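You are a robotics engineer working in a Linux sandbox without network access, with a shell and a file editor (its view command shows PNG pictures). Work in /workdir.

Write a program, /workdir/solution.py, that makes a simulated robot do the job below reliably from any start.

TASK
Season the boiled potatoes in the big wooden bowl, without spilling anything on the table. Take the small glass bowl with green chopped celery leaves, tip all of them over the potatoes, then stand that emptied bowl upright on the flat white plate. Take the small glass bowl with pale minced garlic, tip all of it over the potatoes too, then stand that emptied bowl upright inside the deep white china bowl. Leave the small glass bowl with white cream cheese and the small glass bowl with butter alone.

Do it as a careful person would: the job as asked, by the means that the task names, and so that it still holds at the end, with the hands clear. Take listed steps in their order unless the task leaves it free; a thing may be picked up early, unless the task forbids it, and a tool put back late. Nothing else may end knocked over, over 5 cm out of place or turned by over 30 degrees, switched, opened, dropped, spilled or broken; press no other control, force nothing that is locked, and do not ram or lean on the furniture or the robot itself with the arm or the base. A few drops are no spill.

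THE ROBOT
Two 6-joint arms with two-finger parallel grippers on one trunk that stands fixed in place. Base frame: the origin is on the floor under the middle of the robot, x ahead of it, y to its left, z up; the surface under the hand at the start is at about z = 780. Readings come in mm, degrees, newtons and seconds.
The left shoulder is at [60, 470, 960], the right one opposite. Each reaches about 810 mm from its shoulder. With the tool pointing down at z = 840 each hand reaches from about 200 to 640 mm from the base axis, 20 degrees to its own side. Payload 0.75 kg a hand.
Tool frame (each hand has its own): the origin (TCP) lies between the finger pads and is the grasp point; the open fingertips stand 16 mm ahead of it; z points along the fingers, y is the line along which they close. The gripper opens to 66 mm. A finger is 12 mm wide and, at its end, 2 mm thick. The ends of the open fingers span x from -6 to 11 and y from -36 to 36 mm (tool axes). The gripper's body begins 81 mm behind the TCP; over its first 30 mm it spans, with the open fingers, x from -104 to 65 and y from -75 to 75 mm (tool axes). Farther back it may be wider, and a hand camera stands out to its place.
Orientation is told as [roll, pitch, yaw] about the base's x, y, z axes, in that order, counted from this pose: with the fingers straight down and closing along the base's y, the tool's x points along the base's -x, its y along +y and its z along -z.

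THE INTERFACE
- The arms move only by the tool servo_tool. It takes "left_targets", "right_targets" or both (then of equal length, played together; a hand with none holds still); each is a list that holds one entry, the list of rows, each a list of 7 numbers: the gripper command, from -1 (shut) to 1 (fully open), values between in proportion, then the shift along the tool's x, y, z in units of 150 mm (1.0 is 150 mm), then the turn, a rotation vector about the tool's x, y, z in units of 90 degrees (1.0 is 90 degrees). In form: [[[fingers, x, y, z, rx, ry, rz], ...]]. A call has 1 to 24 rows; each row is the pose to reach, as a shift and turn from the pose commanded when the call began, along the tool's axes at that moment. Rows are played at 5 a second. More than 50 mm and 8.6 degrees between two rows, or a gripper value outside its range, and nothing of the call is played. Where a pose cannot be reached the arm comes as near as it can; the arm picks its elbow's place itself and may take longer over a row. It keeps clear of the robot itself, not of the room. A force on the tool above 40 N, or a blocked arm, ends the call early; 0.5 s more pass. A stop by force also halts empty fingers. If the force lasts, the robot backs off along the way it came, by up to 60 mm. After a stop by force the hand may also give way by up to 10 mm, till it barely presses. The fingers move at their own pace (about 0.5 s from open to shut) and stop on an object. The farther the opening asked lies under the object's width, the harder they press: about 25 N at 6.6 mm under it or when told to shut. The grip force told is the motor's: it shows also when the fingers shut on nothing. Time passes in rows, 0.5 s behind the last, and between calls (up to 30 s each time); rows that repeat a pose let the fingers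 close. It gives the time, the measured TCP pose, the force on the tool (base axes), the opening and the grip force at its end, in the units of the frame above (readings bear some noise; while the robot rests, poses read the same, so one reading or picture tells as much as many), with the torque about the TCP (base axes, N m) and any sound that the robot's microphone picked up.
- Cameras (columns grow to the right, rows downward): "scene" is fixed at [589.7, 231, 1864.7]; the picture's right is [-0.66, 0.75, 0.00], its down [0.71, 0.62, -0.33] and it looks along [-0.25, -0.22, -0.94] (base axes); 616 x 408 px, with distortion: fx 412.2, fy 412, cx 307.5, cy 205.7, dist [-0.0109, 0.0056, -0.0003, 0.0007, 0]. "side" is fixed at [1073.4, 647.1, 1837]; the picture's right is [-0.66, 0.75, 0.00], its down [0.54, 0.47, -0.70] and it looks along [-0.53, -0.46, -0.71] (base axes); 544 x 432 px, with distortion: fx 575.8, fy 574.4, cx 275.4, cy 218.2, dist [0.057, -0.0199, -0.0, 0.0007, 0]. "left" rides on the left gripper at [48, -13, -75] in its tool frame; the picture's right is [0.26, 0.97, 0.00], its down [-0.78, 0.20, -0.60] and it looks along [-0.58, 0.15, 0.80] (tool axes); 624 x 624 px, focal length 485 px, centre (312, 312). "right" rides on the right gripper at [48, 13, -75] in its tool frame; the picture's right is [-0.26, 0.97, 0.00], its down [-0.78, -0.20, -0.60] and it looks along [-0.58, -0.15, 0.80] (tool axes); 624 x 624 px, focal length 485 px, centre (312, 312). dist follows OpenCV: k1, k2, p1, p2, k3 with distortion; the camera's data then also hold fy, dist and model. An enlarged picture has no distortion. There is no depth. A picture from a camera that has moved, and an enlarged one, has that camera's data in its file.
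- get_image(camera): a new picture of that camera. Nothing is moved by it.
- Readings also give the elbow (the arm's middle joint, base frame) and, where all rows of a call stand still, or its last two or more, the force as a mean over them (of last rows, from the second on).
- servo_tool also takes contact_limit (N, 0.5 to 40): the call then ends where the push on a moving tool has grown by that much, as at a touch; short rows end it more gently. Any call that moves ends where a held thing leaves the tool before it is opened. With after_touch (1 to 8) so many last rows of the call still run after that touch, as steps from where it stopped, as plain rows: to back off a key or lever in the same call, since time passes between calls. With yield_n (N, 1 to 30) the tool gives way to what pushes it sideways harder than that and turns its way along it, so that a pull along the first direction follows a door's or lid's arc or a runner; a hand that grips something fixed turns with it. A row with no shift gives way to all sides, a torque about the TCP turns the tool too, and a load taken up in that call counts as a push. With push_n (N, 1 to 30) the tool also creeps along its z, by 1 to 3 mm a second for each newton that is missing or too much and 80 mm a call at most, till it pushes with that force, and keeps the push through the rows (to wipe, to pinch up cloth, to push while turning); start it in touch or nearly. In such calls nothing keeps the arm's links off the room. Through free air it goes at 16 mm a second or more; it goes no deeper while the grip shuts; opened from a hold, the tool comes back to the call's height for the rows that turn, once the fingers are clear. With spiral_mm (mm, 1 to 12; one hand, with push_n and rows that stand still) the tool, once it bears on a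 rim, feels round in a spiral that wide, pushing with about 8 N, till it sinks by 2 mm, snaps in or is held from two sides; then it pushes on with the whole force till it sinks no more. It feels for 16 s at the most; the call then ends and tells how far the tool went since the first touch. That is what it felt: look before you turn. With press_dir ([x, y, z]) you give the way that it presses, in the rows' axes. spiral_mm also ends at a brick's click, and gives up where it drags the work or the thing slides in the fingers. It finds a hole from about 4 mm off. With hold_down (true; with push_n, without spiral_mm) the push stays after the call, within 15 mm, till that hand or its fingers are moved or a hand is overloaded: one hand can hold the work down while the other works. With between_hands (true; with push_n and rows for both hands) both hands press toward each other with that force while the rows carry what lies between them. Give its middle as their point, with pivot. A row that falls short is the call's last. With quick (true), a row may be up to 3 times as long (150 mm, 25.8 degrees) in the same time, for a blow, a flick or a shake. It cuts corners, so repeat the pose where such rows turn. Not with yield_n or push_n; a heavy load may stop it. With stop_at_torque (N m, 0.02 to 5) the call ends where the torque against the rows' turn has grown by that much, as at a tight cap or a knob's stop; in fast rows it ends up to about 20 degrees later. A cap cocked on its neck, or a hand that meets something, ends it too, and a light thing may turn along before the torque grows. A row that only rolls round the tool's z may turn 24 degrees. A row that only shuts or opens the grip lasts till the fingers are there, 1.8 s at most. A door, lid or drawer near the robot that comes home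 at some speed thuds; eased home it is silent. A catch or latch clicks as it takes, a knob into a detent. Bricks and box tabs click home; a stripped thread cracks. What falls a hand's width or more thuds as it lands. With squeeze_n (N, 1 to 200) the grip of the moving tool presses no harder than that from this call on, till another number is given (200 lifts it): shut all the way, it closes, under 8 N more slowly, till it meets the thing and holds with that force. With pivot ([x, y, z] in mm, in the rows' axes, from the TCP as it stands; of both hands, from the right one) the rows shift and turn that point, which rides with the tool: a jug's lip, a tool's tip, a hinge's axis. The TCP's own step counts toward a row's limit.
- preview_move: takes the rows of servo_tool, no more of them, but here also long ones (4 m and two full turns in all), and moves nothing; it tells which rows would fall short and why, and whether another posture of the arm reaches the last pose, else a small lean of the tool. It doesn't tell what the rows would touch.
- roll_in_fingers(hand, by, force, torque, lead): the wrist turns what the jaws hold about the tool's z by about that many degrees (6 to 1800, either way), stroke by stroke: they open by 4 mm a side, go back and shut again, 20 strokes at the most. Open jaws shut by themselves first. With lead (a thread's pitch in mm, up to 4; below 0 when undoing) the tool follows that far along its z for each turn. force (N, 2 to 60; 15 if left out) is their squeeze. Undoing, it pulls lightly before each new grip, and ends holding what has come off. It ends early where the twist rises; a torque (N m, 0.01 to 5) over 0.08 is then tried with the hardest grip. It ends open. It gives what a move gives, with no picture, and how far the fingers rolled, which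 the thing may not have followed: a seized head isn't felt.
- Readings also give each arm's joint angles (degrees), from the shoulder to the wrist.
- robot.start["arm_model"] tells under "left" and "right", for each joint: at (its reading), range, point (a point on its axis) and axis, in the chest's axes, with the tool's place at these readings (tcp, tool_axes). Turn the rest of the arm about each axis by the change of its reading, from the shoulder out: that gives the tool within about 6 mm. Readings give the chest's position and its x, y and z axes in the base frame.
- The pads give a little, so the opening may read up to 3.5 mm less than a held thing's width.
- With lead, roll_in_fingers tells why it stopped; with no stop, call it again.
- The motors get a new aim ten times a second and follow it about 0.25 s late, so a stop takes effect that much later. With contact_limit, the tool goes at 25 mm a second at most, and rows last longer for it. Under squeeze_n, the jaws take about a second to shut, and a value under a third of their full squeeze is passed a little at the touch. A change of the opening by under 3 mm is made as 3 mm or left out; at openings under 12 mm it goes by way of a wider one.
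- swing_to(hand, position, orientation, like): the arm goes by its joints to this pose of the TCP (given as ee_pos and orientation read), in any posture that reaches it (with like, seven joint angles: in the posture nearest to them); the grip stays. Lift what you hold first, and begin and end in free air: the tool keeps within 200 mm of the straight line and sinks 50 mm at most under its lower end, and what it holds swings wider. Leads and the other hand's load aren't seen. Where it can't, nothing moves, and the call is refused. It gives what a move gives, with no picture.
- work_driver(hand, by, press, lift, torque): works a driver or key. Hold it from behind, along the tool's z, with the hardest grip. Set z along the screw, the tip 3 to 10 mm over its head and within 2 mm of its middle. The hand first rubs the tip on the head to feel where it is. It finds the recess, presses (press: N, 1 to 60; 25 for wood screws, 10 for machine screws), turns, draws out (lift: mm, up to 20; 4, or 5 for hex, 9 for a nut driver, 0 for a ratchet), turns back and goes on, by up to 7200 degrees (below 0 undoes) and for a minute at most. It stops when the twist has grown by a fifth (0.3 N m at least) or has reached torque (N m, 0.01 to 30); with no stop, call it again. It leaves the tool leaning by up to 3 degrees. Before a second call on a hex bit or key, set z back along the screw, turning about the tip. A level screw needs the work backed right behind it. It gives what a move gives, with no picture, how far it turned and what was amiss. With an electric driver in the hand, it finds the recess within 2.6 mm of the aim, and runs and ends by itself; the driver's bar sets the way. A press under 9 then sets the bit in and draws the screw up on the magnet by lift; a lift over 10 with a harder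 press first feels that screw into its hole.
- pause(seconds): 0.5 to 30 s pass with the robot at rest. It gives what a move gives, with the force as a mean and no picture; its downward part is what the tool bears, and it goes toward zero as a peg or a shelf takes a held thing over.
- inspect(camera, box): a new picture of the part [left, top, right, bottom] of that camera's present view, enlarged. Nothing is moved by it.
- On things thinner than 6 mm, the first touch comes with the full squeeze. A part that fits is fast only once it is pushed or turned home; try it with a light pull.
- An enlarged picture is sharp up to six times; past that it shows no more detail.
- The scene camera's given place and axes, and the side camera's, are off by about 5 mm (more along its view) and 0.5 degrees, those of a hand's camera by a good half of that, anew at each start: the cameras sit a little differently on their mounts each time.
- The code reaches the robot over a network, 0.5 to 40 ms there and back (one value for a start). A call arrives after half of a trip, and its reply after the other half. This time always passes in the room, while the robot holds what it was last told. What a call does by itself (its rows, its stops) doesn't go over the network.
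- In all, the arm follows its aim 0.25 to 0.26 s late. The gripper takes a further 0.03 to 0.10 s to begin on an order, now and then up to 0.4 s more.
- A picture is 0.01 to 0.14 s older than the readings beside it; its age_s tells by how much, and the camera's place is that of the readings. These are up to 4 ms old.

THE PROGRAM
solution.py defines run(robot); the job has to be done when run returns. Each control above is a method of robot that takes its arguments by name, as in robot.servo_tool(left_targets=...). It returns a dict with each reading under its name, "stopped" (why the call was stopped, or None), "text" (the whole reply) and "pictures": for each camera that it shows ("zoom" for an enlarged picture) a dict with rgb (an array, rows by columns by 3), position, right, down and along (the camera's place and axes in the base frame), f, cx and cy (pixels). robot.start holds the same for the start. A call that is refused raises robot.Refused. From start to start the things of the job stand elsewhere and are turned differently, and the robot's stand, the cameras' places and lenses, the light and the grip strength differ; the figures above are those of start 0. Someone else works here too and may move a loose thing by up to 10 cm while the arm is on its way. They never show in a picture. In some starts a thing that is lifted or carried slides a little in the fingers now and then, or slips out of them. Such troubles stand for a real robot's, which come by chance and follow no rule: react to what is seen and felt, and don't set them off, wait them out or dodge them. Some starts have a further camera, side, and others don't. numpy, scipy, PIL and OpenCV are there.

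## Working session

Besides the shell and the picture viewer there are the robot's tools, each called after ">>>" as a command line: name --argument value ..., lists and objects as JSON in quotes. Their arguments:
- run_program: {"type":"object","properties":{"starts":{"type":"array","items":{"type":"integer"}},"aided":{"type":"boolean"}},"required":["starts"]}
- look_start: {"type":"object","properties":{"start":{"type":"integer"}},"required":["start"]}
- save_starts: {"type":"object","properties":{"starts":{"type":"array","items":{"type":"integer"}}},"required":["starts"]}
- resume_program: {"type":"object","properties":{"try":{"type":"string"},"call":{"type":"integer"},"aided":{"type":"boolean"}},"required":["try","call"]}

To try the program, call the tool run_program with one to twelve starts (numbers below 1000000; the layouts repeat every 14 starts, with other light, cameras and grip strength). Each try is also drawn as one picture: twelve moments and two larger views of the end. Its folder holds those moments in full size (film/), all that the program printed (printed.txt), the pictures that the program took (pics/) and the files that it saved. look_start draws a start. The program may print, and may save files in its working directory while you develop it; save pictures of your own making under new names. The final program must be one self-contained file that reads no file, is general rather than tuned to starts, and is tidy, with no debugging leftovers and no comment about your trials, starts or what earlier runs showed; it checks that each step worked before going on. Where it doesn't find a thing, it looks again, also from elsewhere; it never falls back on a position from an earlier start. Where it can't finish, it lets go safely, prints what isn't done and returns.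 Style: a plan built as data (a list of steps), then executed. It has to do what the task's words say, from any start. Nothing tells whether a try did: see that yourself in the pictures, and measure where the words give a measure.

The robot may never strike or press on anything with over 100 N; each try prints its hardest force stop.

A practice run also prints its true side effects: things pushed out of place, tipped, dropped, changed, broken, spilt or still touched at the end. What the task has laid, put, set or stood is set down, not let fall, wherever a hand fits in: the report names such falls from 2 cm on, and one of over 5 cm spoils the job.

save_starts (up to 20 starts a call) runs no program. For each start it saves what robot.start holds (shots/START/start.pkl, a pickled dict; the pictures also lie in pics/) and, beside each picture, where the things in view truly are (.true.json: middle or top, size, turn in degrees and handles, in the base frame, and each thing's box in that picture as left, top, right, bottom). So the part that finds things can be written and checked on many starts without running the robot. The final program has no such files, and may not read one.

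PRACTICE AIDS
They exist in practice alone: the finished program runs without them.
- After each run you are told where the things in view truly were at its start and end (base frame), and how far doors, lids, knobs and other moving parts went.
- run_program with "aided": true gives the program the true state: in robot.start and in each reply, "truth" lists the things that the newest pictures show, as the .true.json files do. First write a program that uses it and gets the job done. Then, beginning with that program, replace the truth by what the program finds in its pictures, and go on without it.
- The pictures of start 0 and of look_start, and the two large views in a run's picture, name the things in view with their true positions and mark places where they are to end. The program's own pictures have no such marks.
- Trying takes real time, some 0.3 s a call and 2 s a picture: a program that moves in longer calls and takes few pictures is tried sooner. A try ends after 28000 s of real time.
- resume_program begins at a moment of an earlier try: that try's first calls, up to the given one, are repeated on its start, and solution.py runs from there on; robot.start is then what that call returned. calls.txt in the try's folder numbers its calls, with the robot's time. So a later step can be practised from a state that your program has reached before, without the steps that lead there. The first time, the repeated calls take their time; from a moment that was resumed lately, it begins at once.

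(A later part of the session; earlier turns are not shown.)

View /workdir/tmp/a.png

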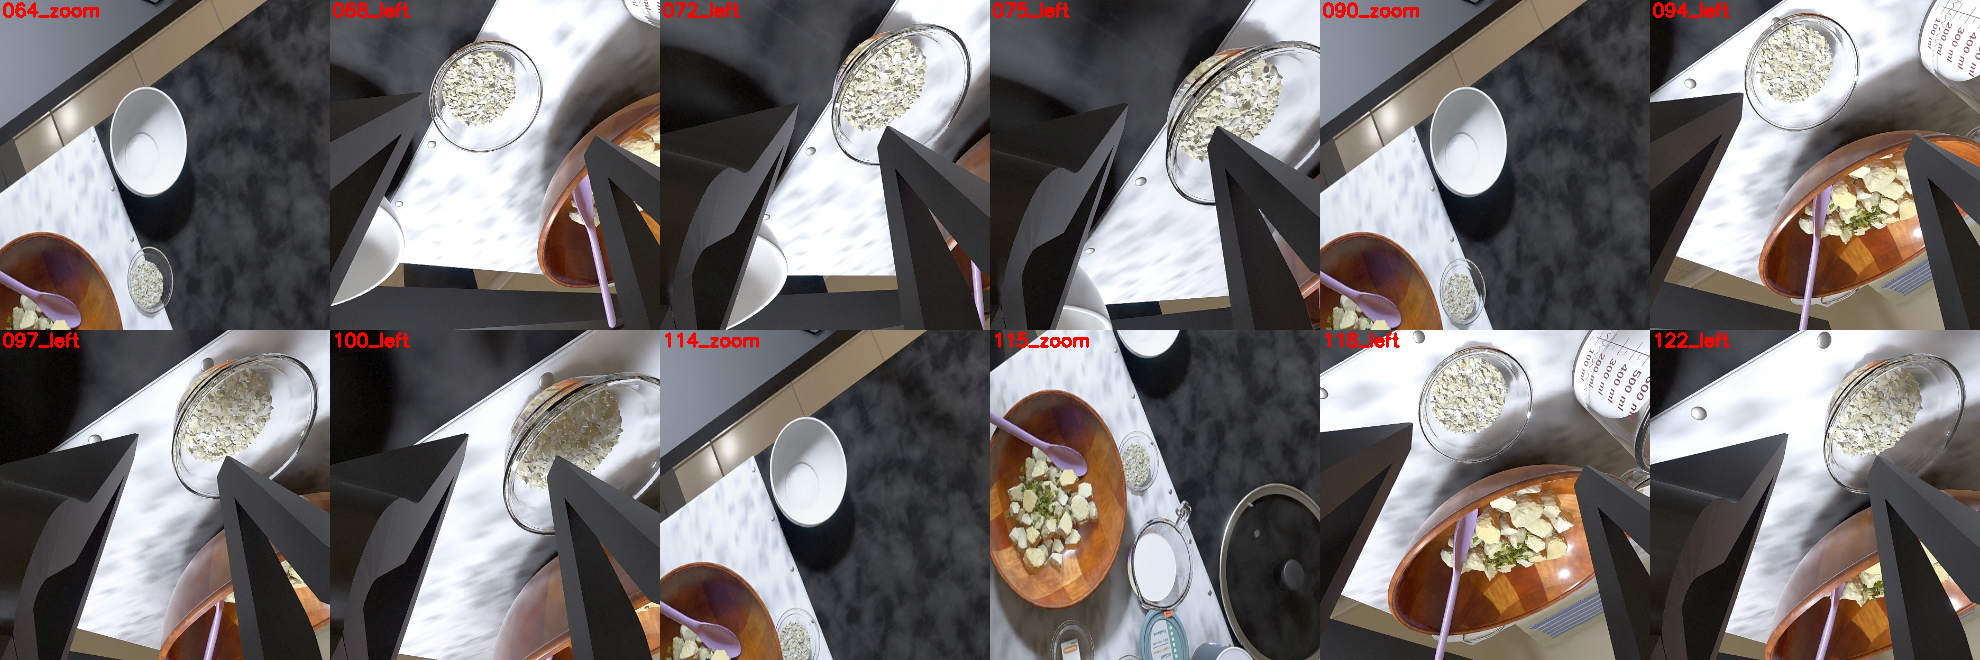

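```bash
cd /workdir && ls dev && wc -l dev/p1.py dev/p2.py dev/p3.py && cat dev/p1.py
```

```text
after.py
aim.py
ba.py
base.py
bench.py
benchv.py
build.sh
chunk.py
cmp.py
collect.py
crop.py
crop2.py
dep.py
dep2.py
e1.py
e2.py
e3.py
e4.py
e5.py
e6.py
e7.py
e7v.py
e8.py
e9.py
empty.py
ends.py
fault.py
fault2.py
fin.py
fin2.py
final_043.py
final_078.py
final_081.py
final_094.py
force_left.py
g1.py
g2.py
g3.py
g4.py
g5.py
hook.py
k1.py
k2.py
k3.py
l1.py
l2.py
l3.py
l4.py
left.py
lg.sh
lib.py
marg.py
old
old2
old3
p1.py
p1_prev.py
p2.py
p2_043.py
p2_078.py
p3.py
p3_043.py
p3_078.py
pairs.py
probe.py
probeh.py
probev.py
rows.py
rs.py
sh1.py
sh2.py
show.py
shut.py
shut2.py
shutv.py
slide.py
specks.py
spoon.py
spoon2.py
stray.py
t1.py
t10.py
t11.py
t2.py
t3.py
t4.py
t5.py
t6.py
t7.py
t8.py
t9.py
tang.py
tilt.py
v.py
v1.py
v2.py
v3.py
v4.py
v5.py
v6.py
v7.py
vis.py
when.py
when2.py
when3.py
when4.py
when5.py
when6.py
  394 dev/p1.py
  310 dev/p2.py
  436 dev/p3.py
 1140 total
"""Season the potatoes from two small glass bowls, and stand each emptied bowl where it belongs.

A glass bowl is wider than the jaws, so it is pinched by its wall and emptied by rolling the wrist.
The fixed cameras tell roughly where things are; the hand's camera guides the last centimetres.
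Lengths are in mm, angles in degrees, places in the base frame.
"""
from dataclasses import dataclass
from itertools import product

import cv2
import numpy as np
from scipy.optimize import least_squares
from scipy.signal import fftconvolve
from scipy.spatial import Delaunay
from scipy.spatial.transform import Rotation


# ---------------------------------------------------------------- the things and the plan

TABLE = 780.0


@dataclass(frozen=True)
class Vessel:
    """A round vessel, known by the size of its rim and by what shows inside it.
    Its flat floor lies that high over the table, and leaves that much room round a glass bowl's foot."""
    name: str
    radius: float
    height: float
    inside: str
    floor: float = 0.0
    room: float = 0.0

    @property
    def rim_z(self):
        return TABLE + self.height

    @property
    def tight(self):
        """Whether a hand that holds a glass bowl barely fits in."""
        return self.room < 15

    @property
    def leafy(self):
        """Whether what it holds is thin enough to get between a finger and its wall."""
        return self.inside == "green"


CELERY = Vessel("celery bowl", 43.5, 41.0, "green")
GARLIC = Vessel("garlic bowl", 43.5, 41.0, "pale grains")
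WOOD = Vessel("wooden bowl", 147.0, 84.0, "brown")
PLATE = Vessel("white plate", 99.0, 19.0, "white", floor=6.0, room=35.0)
CHINA = Vessel("china bowl", 74.0, 67.0, "white", floor=8.0, room=7.0)
JUG = Vessel("milk jug", 42.0, 41.0, "milk")
GLASS_RADIUS, GLASS_HEIGHT = CELERY.radius, CELERY.height
GLASS_FOOT = 25.0       # radius of a glass bowl's foot
GLASS_FLARE = 17.0      # lean of its wall
FILL_Z = TABLE + 20.0   # level of what it holds


@dataclass(frozen=True)
class Step:
    action: str
    glass: Vessel
    target: Vessel
    words: str


PLAN = [
    Step("take", CELERY, PLATE, "take the celery bowl"),
    Step("tip", CELERY, WOOD, "tip the celery over the potatoes"),
    Step("stand", CELERY, PLATE, "stand the celery bowl on the plate"),
    Step("take", GARLIC, CHINA, "take the garlic bowl"),
    Step("tip", GARLIC, WOOD, "tip the garlic over the potatoes"),
    Step("stand", GARLIC, CHINA, "stand the garlic bowl in the china bowl"),
    Step("check", CELERY, PLATE, "see that the celery bowl is still on the plate"),
    Step("check", GARLIC, CHINA, "see that the garlic bowl is still in the china bowl"),
]


class Setback(Exception):
    """A step did not work out, and may be tried again."""


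# ---------------------------------------------------------------- geometry

UP = np.array([0.0, 0.0, 1.0])
FLAT = np.array([1.0, 1.0, 0.0])
TOOL_DOWN = np.diag([-1.0, 1.0, -1.0])


def unit(v):
    return np.asarray(v, float) / np.linalg.norm(v)


def turn(vector):
    return Rotation.from_rotvec(np.asarray(vector, float), degrees=True).as_matrix()


def turn_vector(matrix):
    return Rotation.from_matrix(matrix).as_rotvec(degrees=True)


def heading(angle):
    return np.array([np.cos(np.radians(angle)), np.sin(np.radians(angle)), 0.0])


def bearing(v):
    return np.degrees(np.arctan2(v[1], v[0]))


def angle_between(a, b):
    return np.degrees(np.arccos(np.clip(unit(a) @ unit(b), -1, 1)))


def apart(a, b):
    """Distance of two places as seen from above."""
    return np.linalg.norm((np.asarray(a) - b)[..., :2], axis=-1)


def at_height(place, z):
    return np.array([place[0], place[1], z])


def spokes(normal, count):
    first = unit(np.cross([0.0, 1.0, 0.0] if abs(normal[1]) < 0.9 else [1.0, 0.0, 0.0], normal))
    angles = np.linspace(0, 2 * np.pi, count, endpoint=False)
    return np.outer(np.cos(angles), first) + np.outer(np.sin(angles), np.cross(normal, first))


def subdivide(start, poses, stride, twist):
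    """Poses (place, axes) that lead from start through the given ones in small steps."""
    steps = []
    for (p0, r0), (p1, r1) in zip([start] + poses, poses):
        w = turn_vector(r0.T @ r1)
        n = max(1, int(np.ceil(max(np.linalg.norm(p1 - p0) / stride, np.linalg.norm(w) / twist))))
        steps += [(p0 + (p1 - p0) * k / n, r0 @ turn(w * k / n)) for k in range(1, n + 1)]
    return steps


# ---------------------------------------------------------------- reading pictures

# Corners of a finger, in tool axes from the middle of its pad.
FINGER = np.array([[x, y, z] for xs, back, z in (((-4.0, 7.0), 2.5, 18.0), ((-17.0, 15.0), 26.0, -30.0), ((-24.0, 24.0), 36.0, -60.0))
                   for x in xs for y in (-2.0, back)])


class View:
    """A picture and the camera that took it; shift corrects the camera's place, in its own axes."""

    def __init__(self, picture, shift=(0.0, 0.0, 0.0), white=None):
        self.rgb = np.asarray(picture["rgb"], np.float32)
        self.axes = np.array([picture["right"], picture["down"], picture["along"]], float)
        self.place = np.asarray(picture["position"], float) + np.asarray(shift) @ self.axes
        self.focal = np.array([picture["f"], picture.get("fy", picture["f"])], float)
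        self.centre = np.array([picture["cx"], picture["cy"]], float)
        self.dist = np.asarray(picture.get("dist", np.zeros(5)), float)
        self.size = np.array(self.rgb.shape[1::-1])
        self.white = self.colour_cast() if white is None else white
        self.masked = np.zeros(self.rgb.shape[:2], np.uint8)

    def colour_cast(self):
        pixels = self.rgb.reshape(-1, 3)[::3] + 1
        top = pixels.max(1)
        greys = pixels[(pixels.min(1) > 0.72 * top) & (top > 50) & (top < 250)]
        if len(greys) < 100:
            return np.ones(3, np.float32)
        greys = greys[greys.mean(1) >= np.median(greys.mean(1))]
        return np.median(greys / greys.mean(1, keepdims=True), 0)

    def project(self, points):
        seen = (np.asarray(points, float) - self.place) @ self.axes.T
        depth = np.maximum(seen[..., 2], 1e-3)
        x, y = np.clip(seen[..., 0] / depth, -3, 3), np.clip(seen[..., 1] / depth, -3, 3)
        k1, k2, p1, p2, k3 = self.dist
        r2 = np.minimum(x * x + y * y, 1.5)
        gain = 1 + r2 * (k1 + r2 * (k2 + r2 * k3))
        u = x * gain + 2 * p1 * x * y + p2 * (r2 + 2 * x * x)
        v = y * gain + 2 * p2 * x * y + p1 * (r2 + 2 * y * y)
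        return np.stack([u, v], -1) * self.focal + self.centre - 0.5

    def pixel_size(self, place):
        return np.linalg.norm(place - self.place) / self.focal[0]

    def mask(self, outline):
        cv2.fillPoly(self.masked, [np.rint(outline).astype(np.int32)], 1)

    def mask_fingers(self, place, axes, gap):
        """Hide the part of a hand's picture that the fingers take up."""
        for side in (1, -1):
            corners = place + ((FINGER + [0.0, gap / 2, 0.0]) * [1, side, 1]) @ axes.T
            self.mask(cv2.convexHull(self.project(corners).astype(np.float32))[:, 0])

    def sample(self, points, blur=0.0):
        """The colours at a grid of places, and which of these places are in view."""
        uv = self.project(points).astype(np.float32)
        image = cv2.GaussianBlur(self.rgb, (0, 0), blur) if blur > 0.3 else self.rgb
        colours = cv2.remap(image, uv[..., 0], uv[..., 1], cv2.INTER_LINEAR, borderMode=cv2.BORDER_REPLICATE)
        free = cv2.remap(self.masked, uv[..., 0], uv[..., 1], cv2.INTER_NEAREST) == 0
        return colours, free & ((uv >= 1) & (uv <= self.size - 2)).all(-1)

    def plan(self, centre, half, step):
        """A level square about centre, as seen from straight above: places, colours, in view."""
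        ticks = np.arange(-half, half + step / 2, step)
        grid = centre + np.stack(np.meshgrid(ticks, ticks, 0.0), -1)[:, :, 0]
        return (grid, *self.sample(grid, 0.4 * step / self.pixel_size(centre)))


def colour_mask(kind, image, white):
    """Where a plan shows that kind of stuff; pale grains show at a step of 1 mm."""
    image = (image + 4) / white
    level = np.log(image.mean(-1))
    tint = np.log(cv2.GaussianBlur(image, (0, 0), 1.5))
    yellow, red = (tint[..., 0] + tint[..., 1]) / 2 - tint[..., 2], tint[..., 0] - tint[..., 1]
    grain = cv2.GaussianBlur(np.abs(level - cv2.GaussianBlur(level, (0, 0), 1.6)), (0, 0), 1.5)
    return {
        "green": (yellow > 0.35) & (red < 0.03),
        "pale grains": (yellow > 0.06) & (yellow < 0.28) & (np.abs(red) < 0.08) & (grain > 0.03) & (level > np.log(70)),
        "brown": (yellow > 0.35) & (red > 0.25),
        "white": (np.abs(yellow) < 0.2) & (np.abs(red) < 0.12) & (level > np.log(55)),
        "milk": (np.abs(yellow) < 0.12) & (grain < 0.015) & (level > np.log(130)),
        "purple": (yellow < -0.12) & (red > 0.06) & (level > np.log(45)),
    }[kind]


def share_within(mask, outer, inner=0.0):
    """For each pixel, the share of the mask in a ring about it."""
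    ticks = np.arange(-int(outer), int(outer) + 1)
    distance = np.hypot(*np.meshgrid(ticks, ticks))
    kernel = ((distance <= outer) & (distance >= inner)).astype(float)
    return fftconvolve(mask.astype(float), kernel / kernel.sum(), mode="same")


def edge_field(image, valid, floor=0.08):
    """Edges as complex numbers: twice their direction, and a strength that levels off at 1."""
    level = np.sqrt(cv2.GaussianBlur(image, (0, 0), 0.8) + 10)
    slope = (cv2.Sobel(level, cv2.CV_32F, 1, 0) + 1j * cv2.Sobel(level, cv2.CV_32F, 0, 1)) / 8
    field = (slope ** 2).mean(-1) / ((np.abs(slope) ** 2).mean(-1) + floor ** 2)
    return field * cv2.erode(valid.astype(np.uint8), np.ones((5, 5), np.uint8))


def ring_scores(field, radius, width):
    """For each pixel, the share of a circle about it along which edges run."""
    reach = int(radius + 3 * width + 1)
    ticks = np.arange(-reach, reach + 1)
    offset = ticks[None, :] + 1j * ticks[:, None]
    weight = np.exp(-0.5 * ((np.abs(offset) - radius) / width) ** 2)
    kernel = weight * np.exp(-2j * np.angle(offset)) / weight.sum()
    return fftconvolve(field, kernel.astype(np.complex64), mode="same").real


def peak(scores, grid):
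    at = np.unravel_index(scores.argmax(), scores.shape)
    return float(scores[at]), grid[at]


def match_vessel(view, vessel, guess, reach, step=2.0, least=1.0):
    """Score and middle of the best rim of a large vessel within reach of guess.
    A rim is judged by the part that is in view, as long as that is the least share of it."""
    grid, image, valid = view.plan(guess, reach + vessel.radius + 10, step)
    radius = vessel.radius / step
    scores = ring_scores(edge_field(image, valid), radius, 0.9)
    scores /= np.maximum(share_within(valid, radius + 1, radius - 1), least)
    band = (0.95 * radius, 0.7 * radius)
    inside = share_within(colour_mask(vessel.inside, image, view.white) & valid, *band)
    inside /= np.maximum(share_within(valid, *band), least / 2)
    return peak(scores * np.clip(inside / 0.4, 0, 1) * (apart(grid, guess) <= reach), grid)


def match_filling(view, glass, guess, reach, wood):
    """Share and middle of the patch outside the wooden bowl that looks most like that bowl's filling."""
    grid, image, valid = view.plan(at_height(guess, FILL_Z), reach + 25, 1.0)
    share = share_within(colour_mask(glass.inside, image, view.white) & valid, 22)
    return peak(share * (apart(grid, guess) <= reach) * (apart(grid, wood) > WOOD.radius), grid)


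def match_ring(view, guess, reach):
    """Score and middle of the best ring of a glass bowl's size, in a picture from afar."""
    grid, image, valid = view.plan(guess, reach + GLASS_RADIUS + 8, 1.0)
    scores = ring_scores(edge_field(image, valid), GLASS_RADIUS - 1, 1.0)
    return peak(scores * (apart(grid, guess) <= reach), grid)


def match_glass(view, guess, reach, spread):
    """Score and middle of a level glass rim in a close picture; its apparent size gives its distance."""
    step = 0.6
    grid, image, valid = view.plan(guess, reach + GLASS_RADIUS * (1 + spread) + 8, step)
    field = edge_field(image, valid)
    near = np.linalg.norm(grid - guess, axis=-1) <= reach
    radii = np.arange(1 - spread, 1 + spread + 0.06, 0.018) * GLASS_RADIUS
    rings = [ring_scores(field, r / step - 1.2, 1.3) for r in radii]
    best = (0.0, guess)
    for radius, ring, beyond in zip(radii, rings, rings[3:]):
        score, centre = peak((ring - 0.6 * np.maximum(beyond, 0)) * near, grid)
        if score > best[0]:
            best = (score, view.place + (centre - view.place) * GLASS_RADIUS / radius)
    return best


def shows_leftovers(view, glass, rim):
    """Whether a glass bowl that stands on something white holds a spot that is yellower or greener than its ground."""
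    grid, image, valid = view.plan(rim - GLASS_HEIGHT / 2 * UP, 1.6 * GLASS_RADIUS, 0.5)
    outline = view.project(np.concatenate([rim + (GLASS_RADIUS - 5) * spokes(UP, 40),
                                           rim - GLASS_HEIGHT * UP + GLASS_FOOT * spokes(UP, 40)]))
    inside = valid & (Delaunay(outline).find_simplex(view.project(grid)) >= 0)
    image = cv2.GaussianBlur(image, (0, 0), 1.5)
    tint, unclipped = np.log(image + 4), image.max(-1) < 250
    red, green, blue = np.moveaxis(tint - np.median(tint[inside & unclipped], 0), -1, 0) * unclipped
    yellow = np.clip(64 + 250 * (green - blue - np.maximum(red - green, 0)), 0, 255).astype(np.uint8)
    spots = cv2.erode((yellow / 250 - cv2.medianBlur(yellow, 41) / 250), cv2.getStructuringElement(cv2.MORPH_ELLIPSE, (7, 7)))
    return spots[inside].max() > (0.2 if glass.leafy else 0.034)


def filling_pattern(view, rim, axes, half):
    """The fine pattern of a held bowl's filling, much the same in any light; axes are those of the bowl."""
    ticks = np.arange(-half, half, 0.3)
    image, valid = view.sample(rim + (np.stack(np.meshgrid(ticks, ticks, 0.0), -1)[:, :, 0] - 25 * UP) @ axes.T)
    level = np.log(cv2.GaussianBlur(image.mean(-1), (0, 0), 1.0) + 10)
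    edges = np.log(np.hypot(cv2.Sobel(level, cv2.CV_32F, 1, 0), cv2.Sobel(level, cv2.CV_32F, 0, 1)) + 0.05)
    return (edges - cv2.GaussianBlur(edges, (0, 0), 5)) * cv2.erode(valid.astype(np.uint8), np.ones((9, 9), np.uint8))


def trace_rim(view, centre, normal, window):
    """Points of the outermost clear edge near a glass rim, on up to 120 spokes."""
    rays = spokes(normal, 600)
    pixel = view.pixel_size(centre)
    radii = GLASS_RADIUS + np.arange(-window - 2 * pixel, window + 2 * pixel, pixel / 2)
    strip, valid = view.sample(centre + radii[:, None, None] * rays)
    level = cv2.GaussianBlur(np.sqrt(strip + 10), (0, 0), sigmaX=2.0, sigmaY=1.4)
    across, along = (np.sqrt((np.gradient(level, axis=axis) ** 2).mean(-1)) for axis in (0, 1))
    along *= (pixel / 2) / (2 * np.pi * GLASS_RADIUS / len(rays))
    points = []
    for k in range(0, len(rays), 5):
        g = across[:, k]
        edges = [i for i in range(3, len(g) - 3)
                 if g[i - 1] <= g[i] > g[i + 1] and g[i] > max(0.03, 0.35 * g.max(), 2 * along[i, k])]
        if edges and valid[:, k].all():
            points.append(centre + radii[edges[-1]] * rays[k])
    return np.array(points).reshape(-1, 3)


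def fit_glass(view, centre, slack):
    """Refine the rim of a standing glass bowl: the share of it that was traced, its middle and its axis.
    Its height (mm) and tilt (degrees) stay about within slack."""
    def circle(x):
        return centre + x[:3], turn([x[3], x[4], 0.0]) @ UP

    def misses(x, rays):
        middle, normal = circle(x)
        hits = view.place + rays * (((middle - view.place) @ normal) / (rays @ normal))[:, None]
        return np.linalg.norm(hits - middle, axis=1) - GLASS_RADIUS

    def residuals(x, rays, scale):
        miss = misses(x, rays) / scale
        return np.concatenate([np.sign(miss) * np.sqrt(np.log1p(miss ** 2)), x / [30.0, 30.0, slack, slack, slack]])

    x = np.zeros(5)
    for window in (3.0, 2.0, 1.2):
        rays = trace_rim(view, *circle(x), window) - view.place
        if len(rays) < 12:
            return (0.0, *circle(x))
        x = least_squares(residuals, x, args=(rays, 0.2 * window)).x
    return (np.sum(np.abs(misses(x, rays)) < 0.42) / 120, *circle(x))


# Outline edges near the tip of one open finger, in tool axes; the other finger mirrors them.
FINGER_EDGES = np.array([[[-2.9, 33.0, 16.0], [6.7, 33.0, 16.0]],
                         [[-2.9, 33.0, 16.0], [-14.4, 33.0, -35.0]],
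                         [[6.7, 34.6, 16.0], [12.3, 50.7, -15.0]]])


def match_fingers(picture, place, axes):
    """Score and shift of a hand's camera on its mount, from where it shows the open fingers."""
    view = View(picture)
    edges = np.concatenate([FINGER_EDGES, FINGER_EDGES * [1, -1, 1]])
    t = np.linspace(0.06, 0.94, 24)[:, None]
    seen = (place + (edges[:, None, 0] * (1 - t) + edges[:, None, 1] * t) @ axes.T - view.place) @ view.axes.T

    def pixels(shifts):
        d = seen - shifts[..., None, None, :]
        return d[..., :2] / d[..., 2:] * view.focal + view.centre - 0.5

    runs = np.diff(pixels(np.zeros(3))[:, [0, -1]], axis=1)[:, 0]
    field = edge_field(view.rgb, view.masked == 0, 0.15)
    aligned = [(-field * np.exp(-2j * np.arctan2(run[1], run[0]))).real for run in runs]
    score, shift = 0.0, np.zeros(3)
    for blur, ticks in ((2.5, np.linspace(-11, 11, 31)), (1.0, np.linspace(-1.2, 1.2, 13))):
        shifts = shift + np.stack(np.meshgrid(ticks, ticks, ticks), -1).reshape(-1, 3)
        uv = np.clip(np.rint(pixels(shifts)).astype(int), 0, view.size - 1)
        scores = [cv2.GaussianBlur(m, (0, 0), blur)[uv[:, k, :, 1], uv[:, k, :, 0]].mean(-1) for k, m in enumerate(aligned)]
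        score, shift = peak(np.mean(scores, 0), shifts)
    return score, shift
```

```bash
cd /workdir && cat dev/p2.py
```

```text
# ---------------------------------------------------------------- the arms

JAW_SPAN = 66.0
MOST_ROWS, MOST_TURN = 24, 8.5  # in a call, and between two rows
PARKED = np.array([-30.0, 5.0, 75.0, 0.0, 100.0, 60.0])
SAG = 30.0        # how far a rising hand stays under its command
STIFFNESS = 1.2   # N for each mm that a hand is kept from its command
SQUEEZE = 16.0    # N; a harder one would jerk a bowl that sags in the fingers, and toss its filling
TOUCH = 1.0       # N; so light a squeeze lets the fingers glide along a glass wall


class Linkage:
    """Kinematics of one arm: turntable, shoulder, elbow and a spherical wrist."""

    def __init__(self, model, chest, sense):
        points = np.array(model["point"]) + chest
        self.sense = sense
        self.shoulder = points[1]
        self.upper = np.linalg.norm(points[3] - points[1])
        self.fore = np.linalg.norm(points[5] - points[3])
        self.hand = np.linalg.norm(np.array(model["tcp"]) + chest - points[5])
        lean = bearing((points[3] - points[1]) @ np.stack([UP, heading(sense * model["at"][0])], 1))
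        self.crank = lean - model["at"][1]
        self.limits = np.delete(np.array(model["range"]), 2, 0)

    @staticmethod
    def forearm_axes(azimuth, rise):
        ahead = heading(azimuth) * np.cos(np.radians(rise)) + UP * np.sin(np.radians(rise))
        left = heading(azimuth + 90)
        return np.stack([np.cross(left, ahead), left, ahead], 1)

    def pose(self, q):
        azimuth, lean = self.sense * q[0], np.radians(q[1] + self.crank)
        elbow = self.shoulder + self.upper * (heading(azimuth) * np.sin(lean) + UP * np.cos(lean))
        forearm = self.forearm_axes(azimuth, 90 - q[1] - q[2])
        wrist = Rotation.from_euler("ZYZ", [self.sense * q[3], q[4], self.sense * q[5]], degrees=True)
        axes = forearm @ wrist.as_matrix()
        return elbow + self.fore * forearm[:, 2] + self.hand * axes[:, 2], axes

    def wrist(self, place, axes):
        """The wrist's place relative to the shoulder."""
        return place - self.hand * axes[:, 2] - self.shoulder

    def joints(self, place, axes):
        """Joint angles with the elbow up and the wrist bent forward; None beyond reach."""
        wrist = self.wrist(place, axes)
        out, span = np.hypot(*wrist[:2]), np.linalg.norm(wrist)
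        if not 60 < span < self.upper + self.fore - 2:
            return None
        lean = np.arctan2(out, wrist[2]) - np.arccos((self.upper ** 2 + span ** 2 - self.fore ** 2) / (2 * self.upper * span))
        rise = np.degrees(np.arctan2(wrist[2] - self.upper * np.cos(lean), out - self.upper * np.sin(lean)))
        m = self.forearm_axes(bearing(wrist), rise).T @ axes
        shoulder = np.degrees(lean) - self.crank
        return np.array([self.sense * bearing(wrist), shoulder, 90 - shoulder - rise, self.sense * bearing(m[:, 2]),
                         angle_between(m[:, 2], UP), self.sense * bearing([-m[2, 0], m[2, 1]])])

    def margin(self, poses):
        """Degrees that a run of close poses keeps from limits and singular postures; below 0 it fails."""
        q = [self.joints(*pose) for pose in poses]
        if any(row is None for row in q):
            return -1.0
        q = np.array(q)
        if np.abs(np.diff(q, axis=0)).max(initial=0) > 45:
            return -1.0
        return min((q - self.limits[:, 0]).min() - 6, (self.limits[:, 1] - q).min() - 6, q[:, 4].min() - 12, q[:, 2].min() - 12)


class Arm:
    """One arm with its hand and camera. It keeps both the pose it read last and the pose it was told."""

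    def __init__(self, robot, side):
        self.robot, self.side = robot, side
        self.sense = 1 if side == "right" else -1
        self.linkage = Linkage(robot.start["arm_model"][side], np.array(robot.start["chest position"]), self.sense)
        self.trim = np.eye(3)  # turn from the hand's axes as they are read to its true ones
        self.read(robot.start)
        self.told = self.pose
        self.gap = JAW_SPAN
        self.mount_score, self.mount_shift = 0.0, np.zeros(3)
        self.rise = 0.0  # how much higher things are for this arm than they truly are

    def read(self, reply):
        self.place = np.array(reply[self.side + "_ee_pos"], float)
        self.axes = Rotation.from_euler("xyz", reply[self.side + "_orientation"], degrees=True).as_matrix() @ TOOL_DOWN @ self.trim
        self.joints = np.delete(np.array(reply[self.side + "_joint angles"], float), 2)
        self.force = np.array(reply[self.side + "_wrist_force"], float)
        self.opening = reply[self.side + "_opening"]

    @property
    def pose(self):
        return self.place, self.axes

    def play(self, poses, **options):
        """Play the poses, one a row. A new call begins where the rows' rotation vectors would lie too far apart."""
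        while poses:
            place, axes = self.told
            rows = np.array([[2 * self.gap / JAW_SPAN - 1, *(self.trim @ axes.T @ (p - place) / 150),
                              *(self.trim @ turn_vector(axes.T @ r) / 90)] for p, r in poses[:MOST_ROWS]])
            leaps = 90 * np.linalg.norm(np.diff(rows[:, 4:], axis=0), axis=1) > MOST_TURN
            count = 1 + int(np.append(leaps, True).argmax())
            reply = self.robot.servo_tool(**{self.side + "_targets": [rows[:count].tolist()]}, **options)
            self.read(reply)
            if reply["stopped"]:
                self.told = self.pose
                raise Setback(f"the {self.side} arm was stopped: {reply['stopped']}")
            self.told, poses = poses[count - 1], poses[count:]

    def follow(self, poses, stride=25.0, twist=7.0):
        self.play(subdivide(self.told, poses, stride, twist))

    def shift(self, offset, stride=25.0):
        self.follow([(self.told[0] + offset, self.told[1])], stride)

    def steer(self, place, axes, stride=12.0):
        """Bring the pose as read to this one, allowing for how far the arm now trails its command."""
        self.follow([(self.told[0] + place - self.place, axes @ self.axes.T @ self.told[1])], stride)

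    def swing(self, joints):
        """Go by the joints to a posture, in an arch over the table."""
        shares = np.linspace(0, 1, int(np.abs(joints - self.joints).max() / 2) + 2)[1:]
        arch = np.array([0, -min(10.0, np.abs(joints - self.joints).max() / 6), 0, 0, 0, 0])
        fine = [self.linkage.pose(self.joints + s * (joints - self.joints) + np.sin(np.pi * s) * arch) for s in shares]
        fine = [(place, axes @ self.trim) for place, axes in fine]
        poses = [self.told]
        for pose, following in zip(fine, fine[1:] + [None]):
            if following is None or len(subdivide(poses[-1], [following], 40.0, 8.0)) > 1:
                poses.append(pose)
        self.follow(poses[1:], 40.0, 8.0)

    def swing_to(self, place, axes):
        joints = self.linkage.joints(place, axes @ self.trim.T)
        if joints is None:
            raise Setback(f"the {self.side} arm can't reach there")
        self.swing(joints)

    def park(self):
        """Swing aside, out of the fixed cameras' view of the table."""
        if np.abs(self.joints - PARKED).max() > 12:
            self.gap = JAW_SPAN
            self.swing(PARKED)

    def resistance(self):
        """Grows, in mm of spring, as something keeps the hand from sinking."""
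        return (self.place[2] - self.told[0][2] + self.force[2] / STIFFNESS) / 2

    def set_jaws(self, gap):
        self.gap = gap
        self.play([self.told] * 4, squeeze_n=200.0)

    def shut_jaws(self, squeeze):
        self.gap = 0.0
        self.play([self.told] * 7, squeeze_n=squeeze)

    def calibrate(self, picture):
        """Learn how the camera sits on its mount, if this picture shows the open fingers better than any before."""
        score, shift = match_fingers(picture, *self.pose)
        if score > max(self.mount_score, 0.3):
            self.mount_score, self.mount_shift = score, shift

    def level(self, seen_up):
        """Correct the hand's axes by a thing that stands upright but looks tilted; gives the correcting turn."""
        correction = turn(np.degrees(np.cross(seen_up, UP)))
        change = self.axes.T @ correction @ self.axes
        self.trim, self.axes, self.told = self.trim @ change, self.axes @ change, (self.told[0], self.told[1] @ change)
        return correction

    def look(self):
        picture = dict(self.robot.get_image(camera=self.side)["pictures"][self.side])
        correction = self.axes @ self.trim @ self.axes.T
        picture["position"] = self.place + correction @ (picture["position"] - self.place)
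        picture.update({axis: correction @ picture[axis] for axis in ("right", "down", "along")})
        if self.mount_score < 0.5 and self.opening > JAW_SPAN - 1:
            self.calibrate(picture)
        return View(picture, self.mount_shift)

    def look_past_fingers(self):
        view = self.look()
        view.mask_fingers(*self.pose, self.opening)
        return view


# ---------------------------------------------------------------- planning the poses

# Corner points of the hand behind the fingers, in tool axes: finger roots, rail, both camera housings, wrist.
HAND_BODY = np.array([[x, y * sense, z] for sense in (1, -1) for x, y, z in (
    (-20, 40, -65), (35, 40, -65), (-22, 75, -81), (25, 75, -81), (-22, 75, -111), (25, 75, -111), (-22, 38, -81),
    (65, 25, -75), (65, 25, -111), (-63, 22, -105), (-104, 22, -93), (-113, 22, -116), (-85, 22, -135),
    (-35, 35, -150), (35, 35, -150), (-35, 35, -200), (35, 35, -200))], float)
# Points on the backs of the fingers, as they stand when they come and go.
FINGER_BACKS = np.array([[x, y * sense, z] for sense in (1, -1) for x in (-12, 12) for y, z in ((34, -28), (39, -58))], float)
STAND_FRONT, STAND_TOP = 175.0, 840.0  # the shelf that bears the arms
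PAD = np.array([2.0, 0.0, 0.0])        # middle of the finger pads, in tool axes
GRIP_DEPTH = 10.0                      # of the grasp point under the rim
HOVER, NEAR = 105.0, 45.0              # heights over the grasp from which the hand looks
LIP = 25.0                             # of a glass bowl's lowest point over the wooden bowl's rim
FULL_TILT = 140.0                      # at which everything slides down a glass bowl's wall


def clearance(points, obstacles):
    """Least distance of points from the table, the stand and upright cylinders (x, y, radius, top)."""
    room = min(points[:, 2].min() - TABLE,
               np.hypot(np.maximum(points[:, 0] - STAND_FRONT, 0), np.maximum(points[:, 2] - STAND_TOP, 0)).min())
    for x, y, radius, top in obstacles:
        beside, above = apart(points, np.array([x, y, 0.0])) - radius, points[:, 2] - top
        outside = np.hypot(np.maximum(beside, 0), np.maximum(above, 0))
        room = min(room, np.where(outside > 0, outside, np.maximum(beside, above)).min())
    return room


def hand_clearance(place, axes, obstacles):
    return clearance(place + np.concatenate([HAND_BODY, FINGER_BACKS]) @ axes.T, obstacles)


def carry_height(start, end, obstacles):
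    """Height of a glass rim at which the bowl clears what stands along its way."""
    way = np.linspace(start, end, 30)
    tops = [top for x, y, radius, top in obstacles if apart(way, np.array([x, y, 0.0])).min() < radius + GLASS_RADIUS + 25]
    return max(tops + [TABLE + 60]) + GLASS_HEIGHT + 30


class Grip:
    """A pinch of a glass bowl's wall, that deep under the rim. The fingers point straight down the wall,
    so that the pads lie flat on it and the squeeze can't twist the bowl."""

    def __init__(self, sense, depth=GRIP_DEPTH, flare=GLASS_FLARE):
        self.sense, self.depth = sense, depth
        self.level = turn([sense * flare, 0.0, 0.0]) @ turn(180 * UP) @ TOOL_DOWN  # tool axes for a level bowl at azimuth 0
        pinched = (GLASS_RADIUS - 2.5) * heading(-90 * sense) + depth * self.level[:, 2]
        self.centre, self.axis = PAD - pinched @ self.level, UP @ self.level  # of the rim, in tool axes

    def pattern(self, view, place, axes, half=14.0):
        return filling_pattern(view, self.rim(place, axes), axes @ self.level.T, half)

    def as_slid(self, pattern, view, place, axes):
        """This grip, or a shallower one for which a hand's picture shows that pattern of the filling better."""
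        grips = [Grip(self.sense, self.depth - slide) for slide in range(0, 24, 2)]
        scores = [cv2.matchTemplate(grip.pattern(view, place, axes, 21.0), pattern, cv2.TM_CCOEFF_NORMED).max() for grip in grips]
        return grips[int(np.argmax(scores))] if max(scores) > 0.2 else self

    def upright(self, rim, azimuth):
        """The hand's pose for an upright bowl at rim, with the camera's side toward azimuth."""
        return self.holding(rim, turn(UP * azimuth) @ self.level)

    def holding(self, rim, axes):
        return rim - axes @ self.centre, axes

    def overlooking(self, rim, azimuth):
        """The pose from which the camera sees a standing bowl between the open fingers."""
        axes = turn(UP * azimuth) @ self.level
        return rim - axes @ [-27.0, -6.0 * self.sense, HOVER + 5], axes

    def rim(self, place, axes):
        return place + axes @ self.centre

    def azimuth(self, axes):
        return bearing((axes @ self.level.T)[:, 0])


def choose_azimuth(arm, grip, rim, obstacles, start=None):
    """The best azimuth for an upright bowl at rim, with the fingers about on its near side; None if there is none."""
    toward = bearing(rim - arm.linkage.shoulder)
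    best = (-np.inf, None)
    for swerve in range(-160, -15, 5):
        azimuth = toward + arm.sense * swerve
        low, high = grip.upright(rim, azimuth), grip.overlooking(rim, azimuth)
        way = subdivide(start, [high], 30.0, 8.0) if start else [high]
        margin = arm.linkage.margin(way + subdivide(high, [low], 30.0, 8.0))
        room = hand_clearance(*low, obstacles)
        if margin >= 0 and room >= -5:
            best = max(best, (min(room, 22) + min(margin, 15) - 0.1 * abs(swerve + 80), azimuth))
    return best[1]


def pour_poses(arm, grip, aim, azimuth, spin, roll, obstacles):
    """Poses that turn the bowl over with its lip above aim, and how far the stream falls short of aim.
    The fingers come to point toward azimuth, and the bowl spins under them, so that nothing runs past them.
    At last the upturned bowl rolls about its axis, so that what has caught on its lip comes off."""
    course = [(tilt, spin * (1 - np.exp(-tilt / 38))) for tilt in FULL_TILT * np.linspace(0, 1, 25) ** 1.3]
    course += [(FULL_TILT, course[-1][1] + rolled) for rolled in np.linspace(0, roll, 9)[1:]]
    poses, shortfall = [], 0.0
    for tilt, spun in course:
        axes = turn(heading(azimuth - 90) * tilt) @ turn(UP * (azimuth - arm.sense * (90 + spun))) @ grip.level
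        axis = axes @ grip.axis
        slope = np.hypot(*axis[:2])
        hang = max(GLASS_RADIUS * slope, GLASS_HEIGHT * axis[2] + (GLASS_FOOT + 6) * slope)
        rim = aim + UP * (LIP + hang + SAG * max(axis[2], 0)) - FLAT * axis * (10 + GLASS_RADIUS * axis[2])
        place = rim - axes @ grip.centre
        for _ in range(3):
            place = place + UP * max(0.0, 25 - hand_clearance(place, axes, obstacles))
        wrist = arm.linkage.wrist(place, axes)
        reach = np.sqrt(max((arm.linkage.upper + arm.linkage.fore - 45) ** 2 - wrist[2] ** 2, 0))
        short = max(0.0, np.hypot(*wrist[:2]) - reach)
        poses.append((place - short * unit(FLAT * wrist), axes))
        shortfall = max(shortfall, short - 1.5 * max(0.0, 65 - tilt))
    return poses, shortfall


def choose_pour(arm, grip, aim, obstacles, start):
    """The best run of poses from an upright bowl to one turned over above aim; None if there is none."""
    toward = bearing(aim - arm.linkage.shoulder)
    best = (-np.inf, None)
    for swerve, spin, roll in product((20, 28, 36, 44), (175, 150, 125), (55, -55, 25)):
        poses, shortfall = pour_poses(arm, grip, aim, toward + arm.sense * swerve, spin, roll, obstacles)
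        margin = arm.linkage.margin(subdivide(start, poses[:1], 30.0, 8.0) + poses)
        height = np.mean([place[2] for place, _ in poses])
        merit = min(margin, 10) - 0.3 * shortfall - 0.2 * height + 0.1 * spin + 0.5 * abs(roll)
        if margin >= 0 and shortfall < 80 and merit > best[0]:
            best = (merit, poses)
    return best[1]
```

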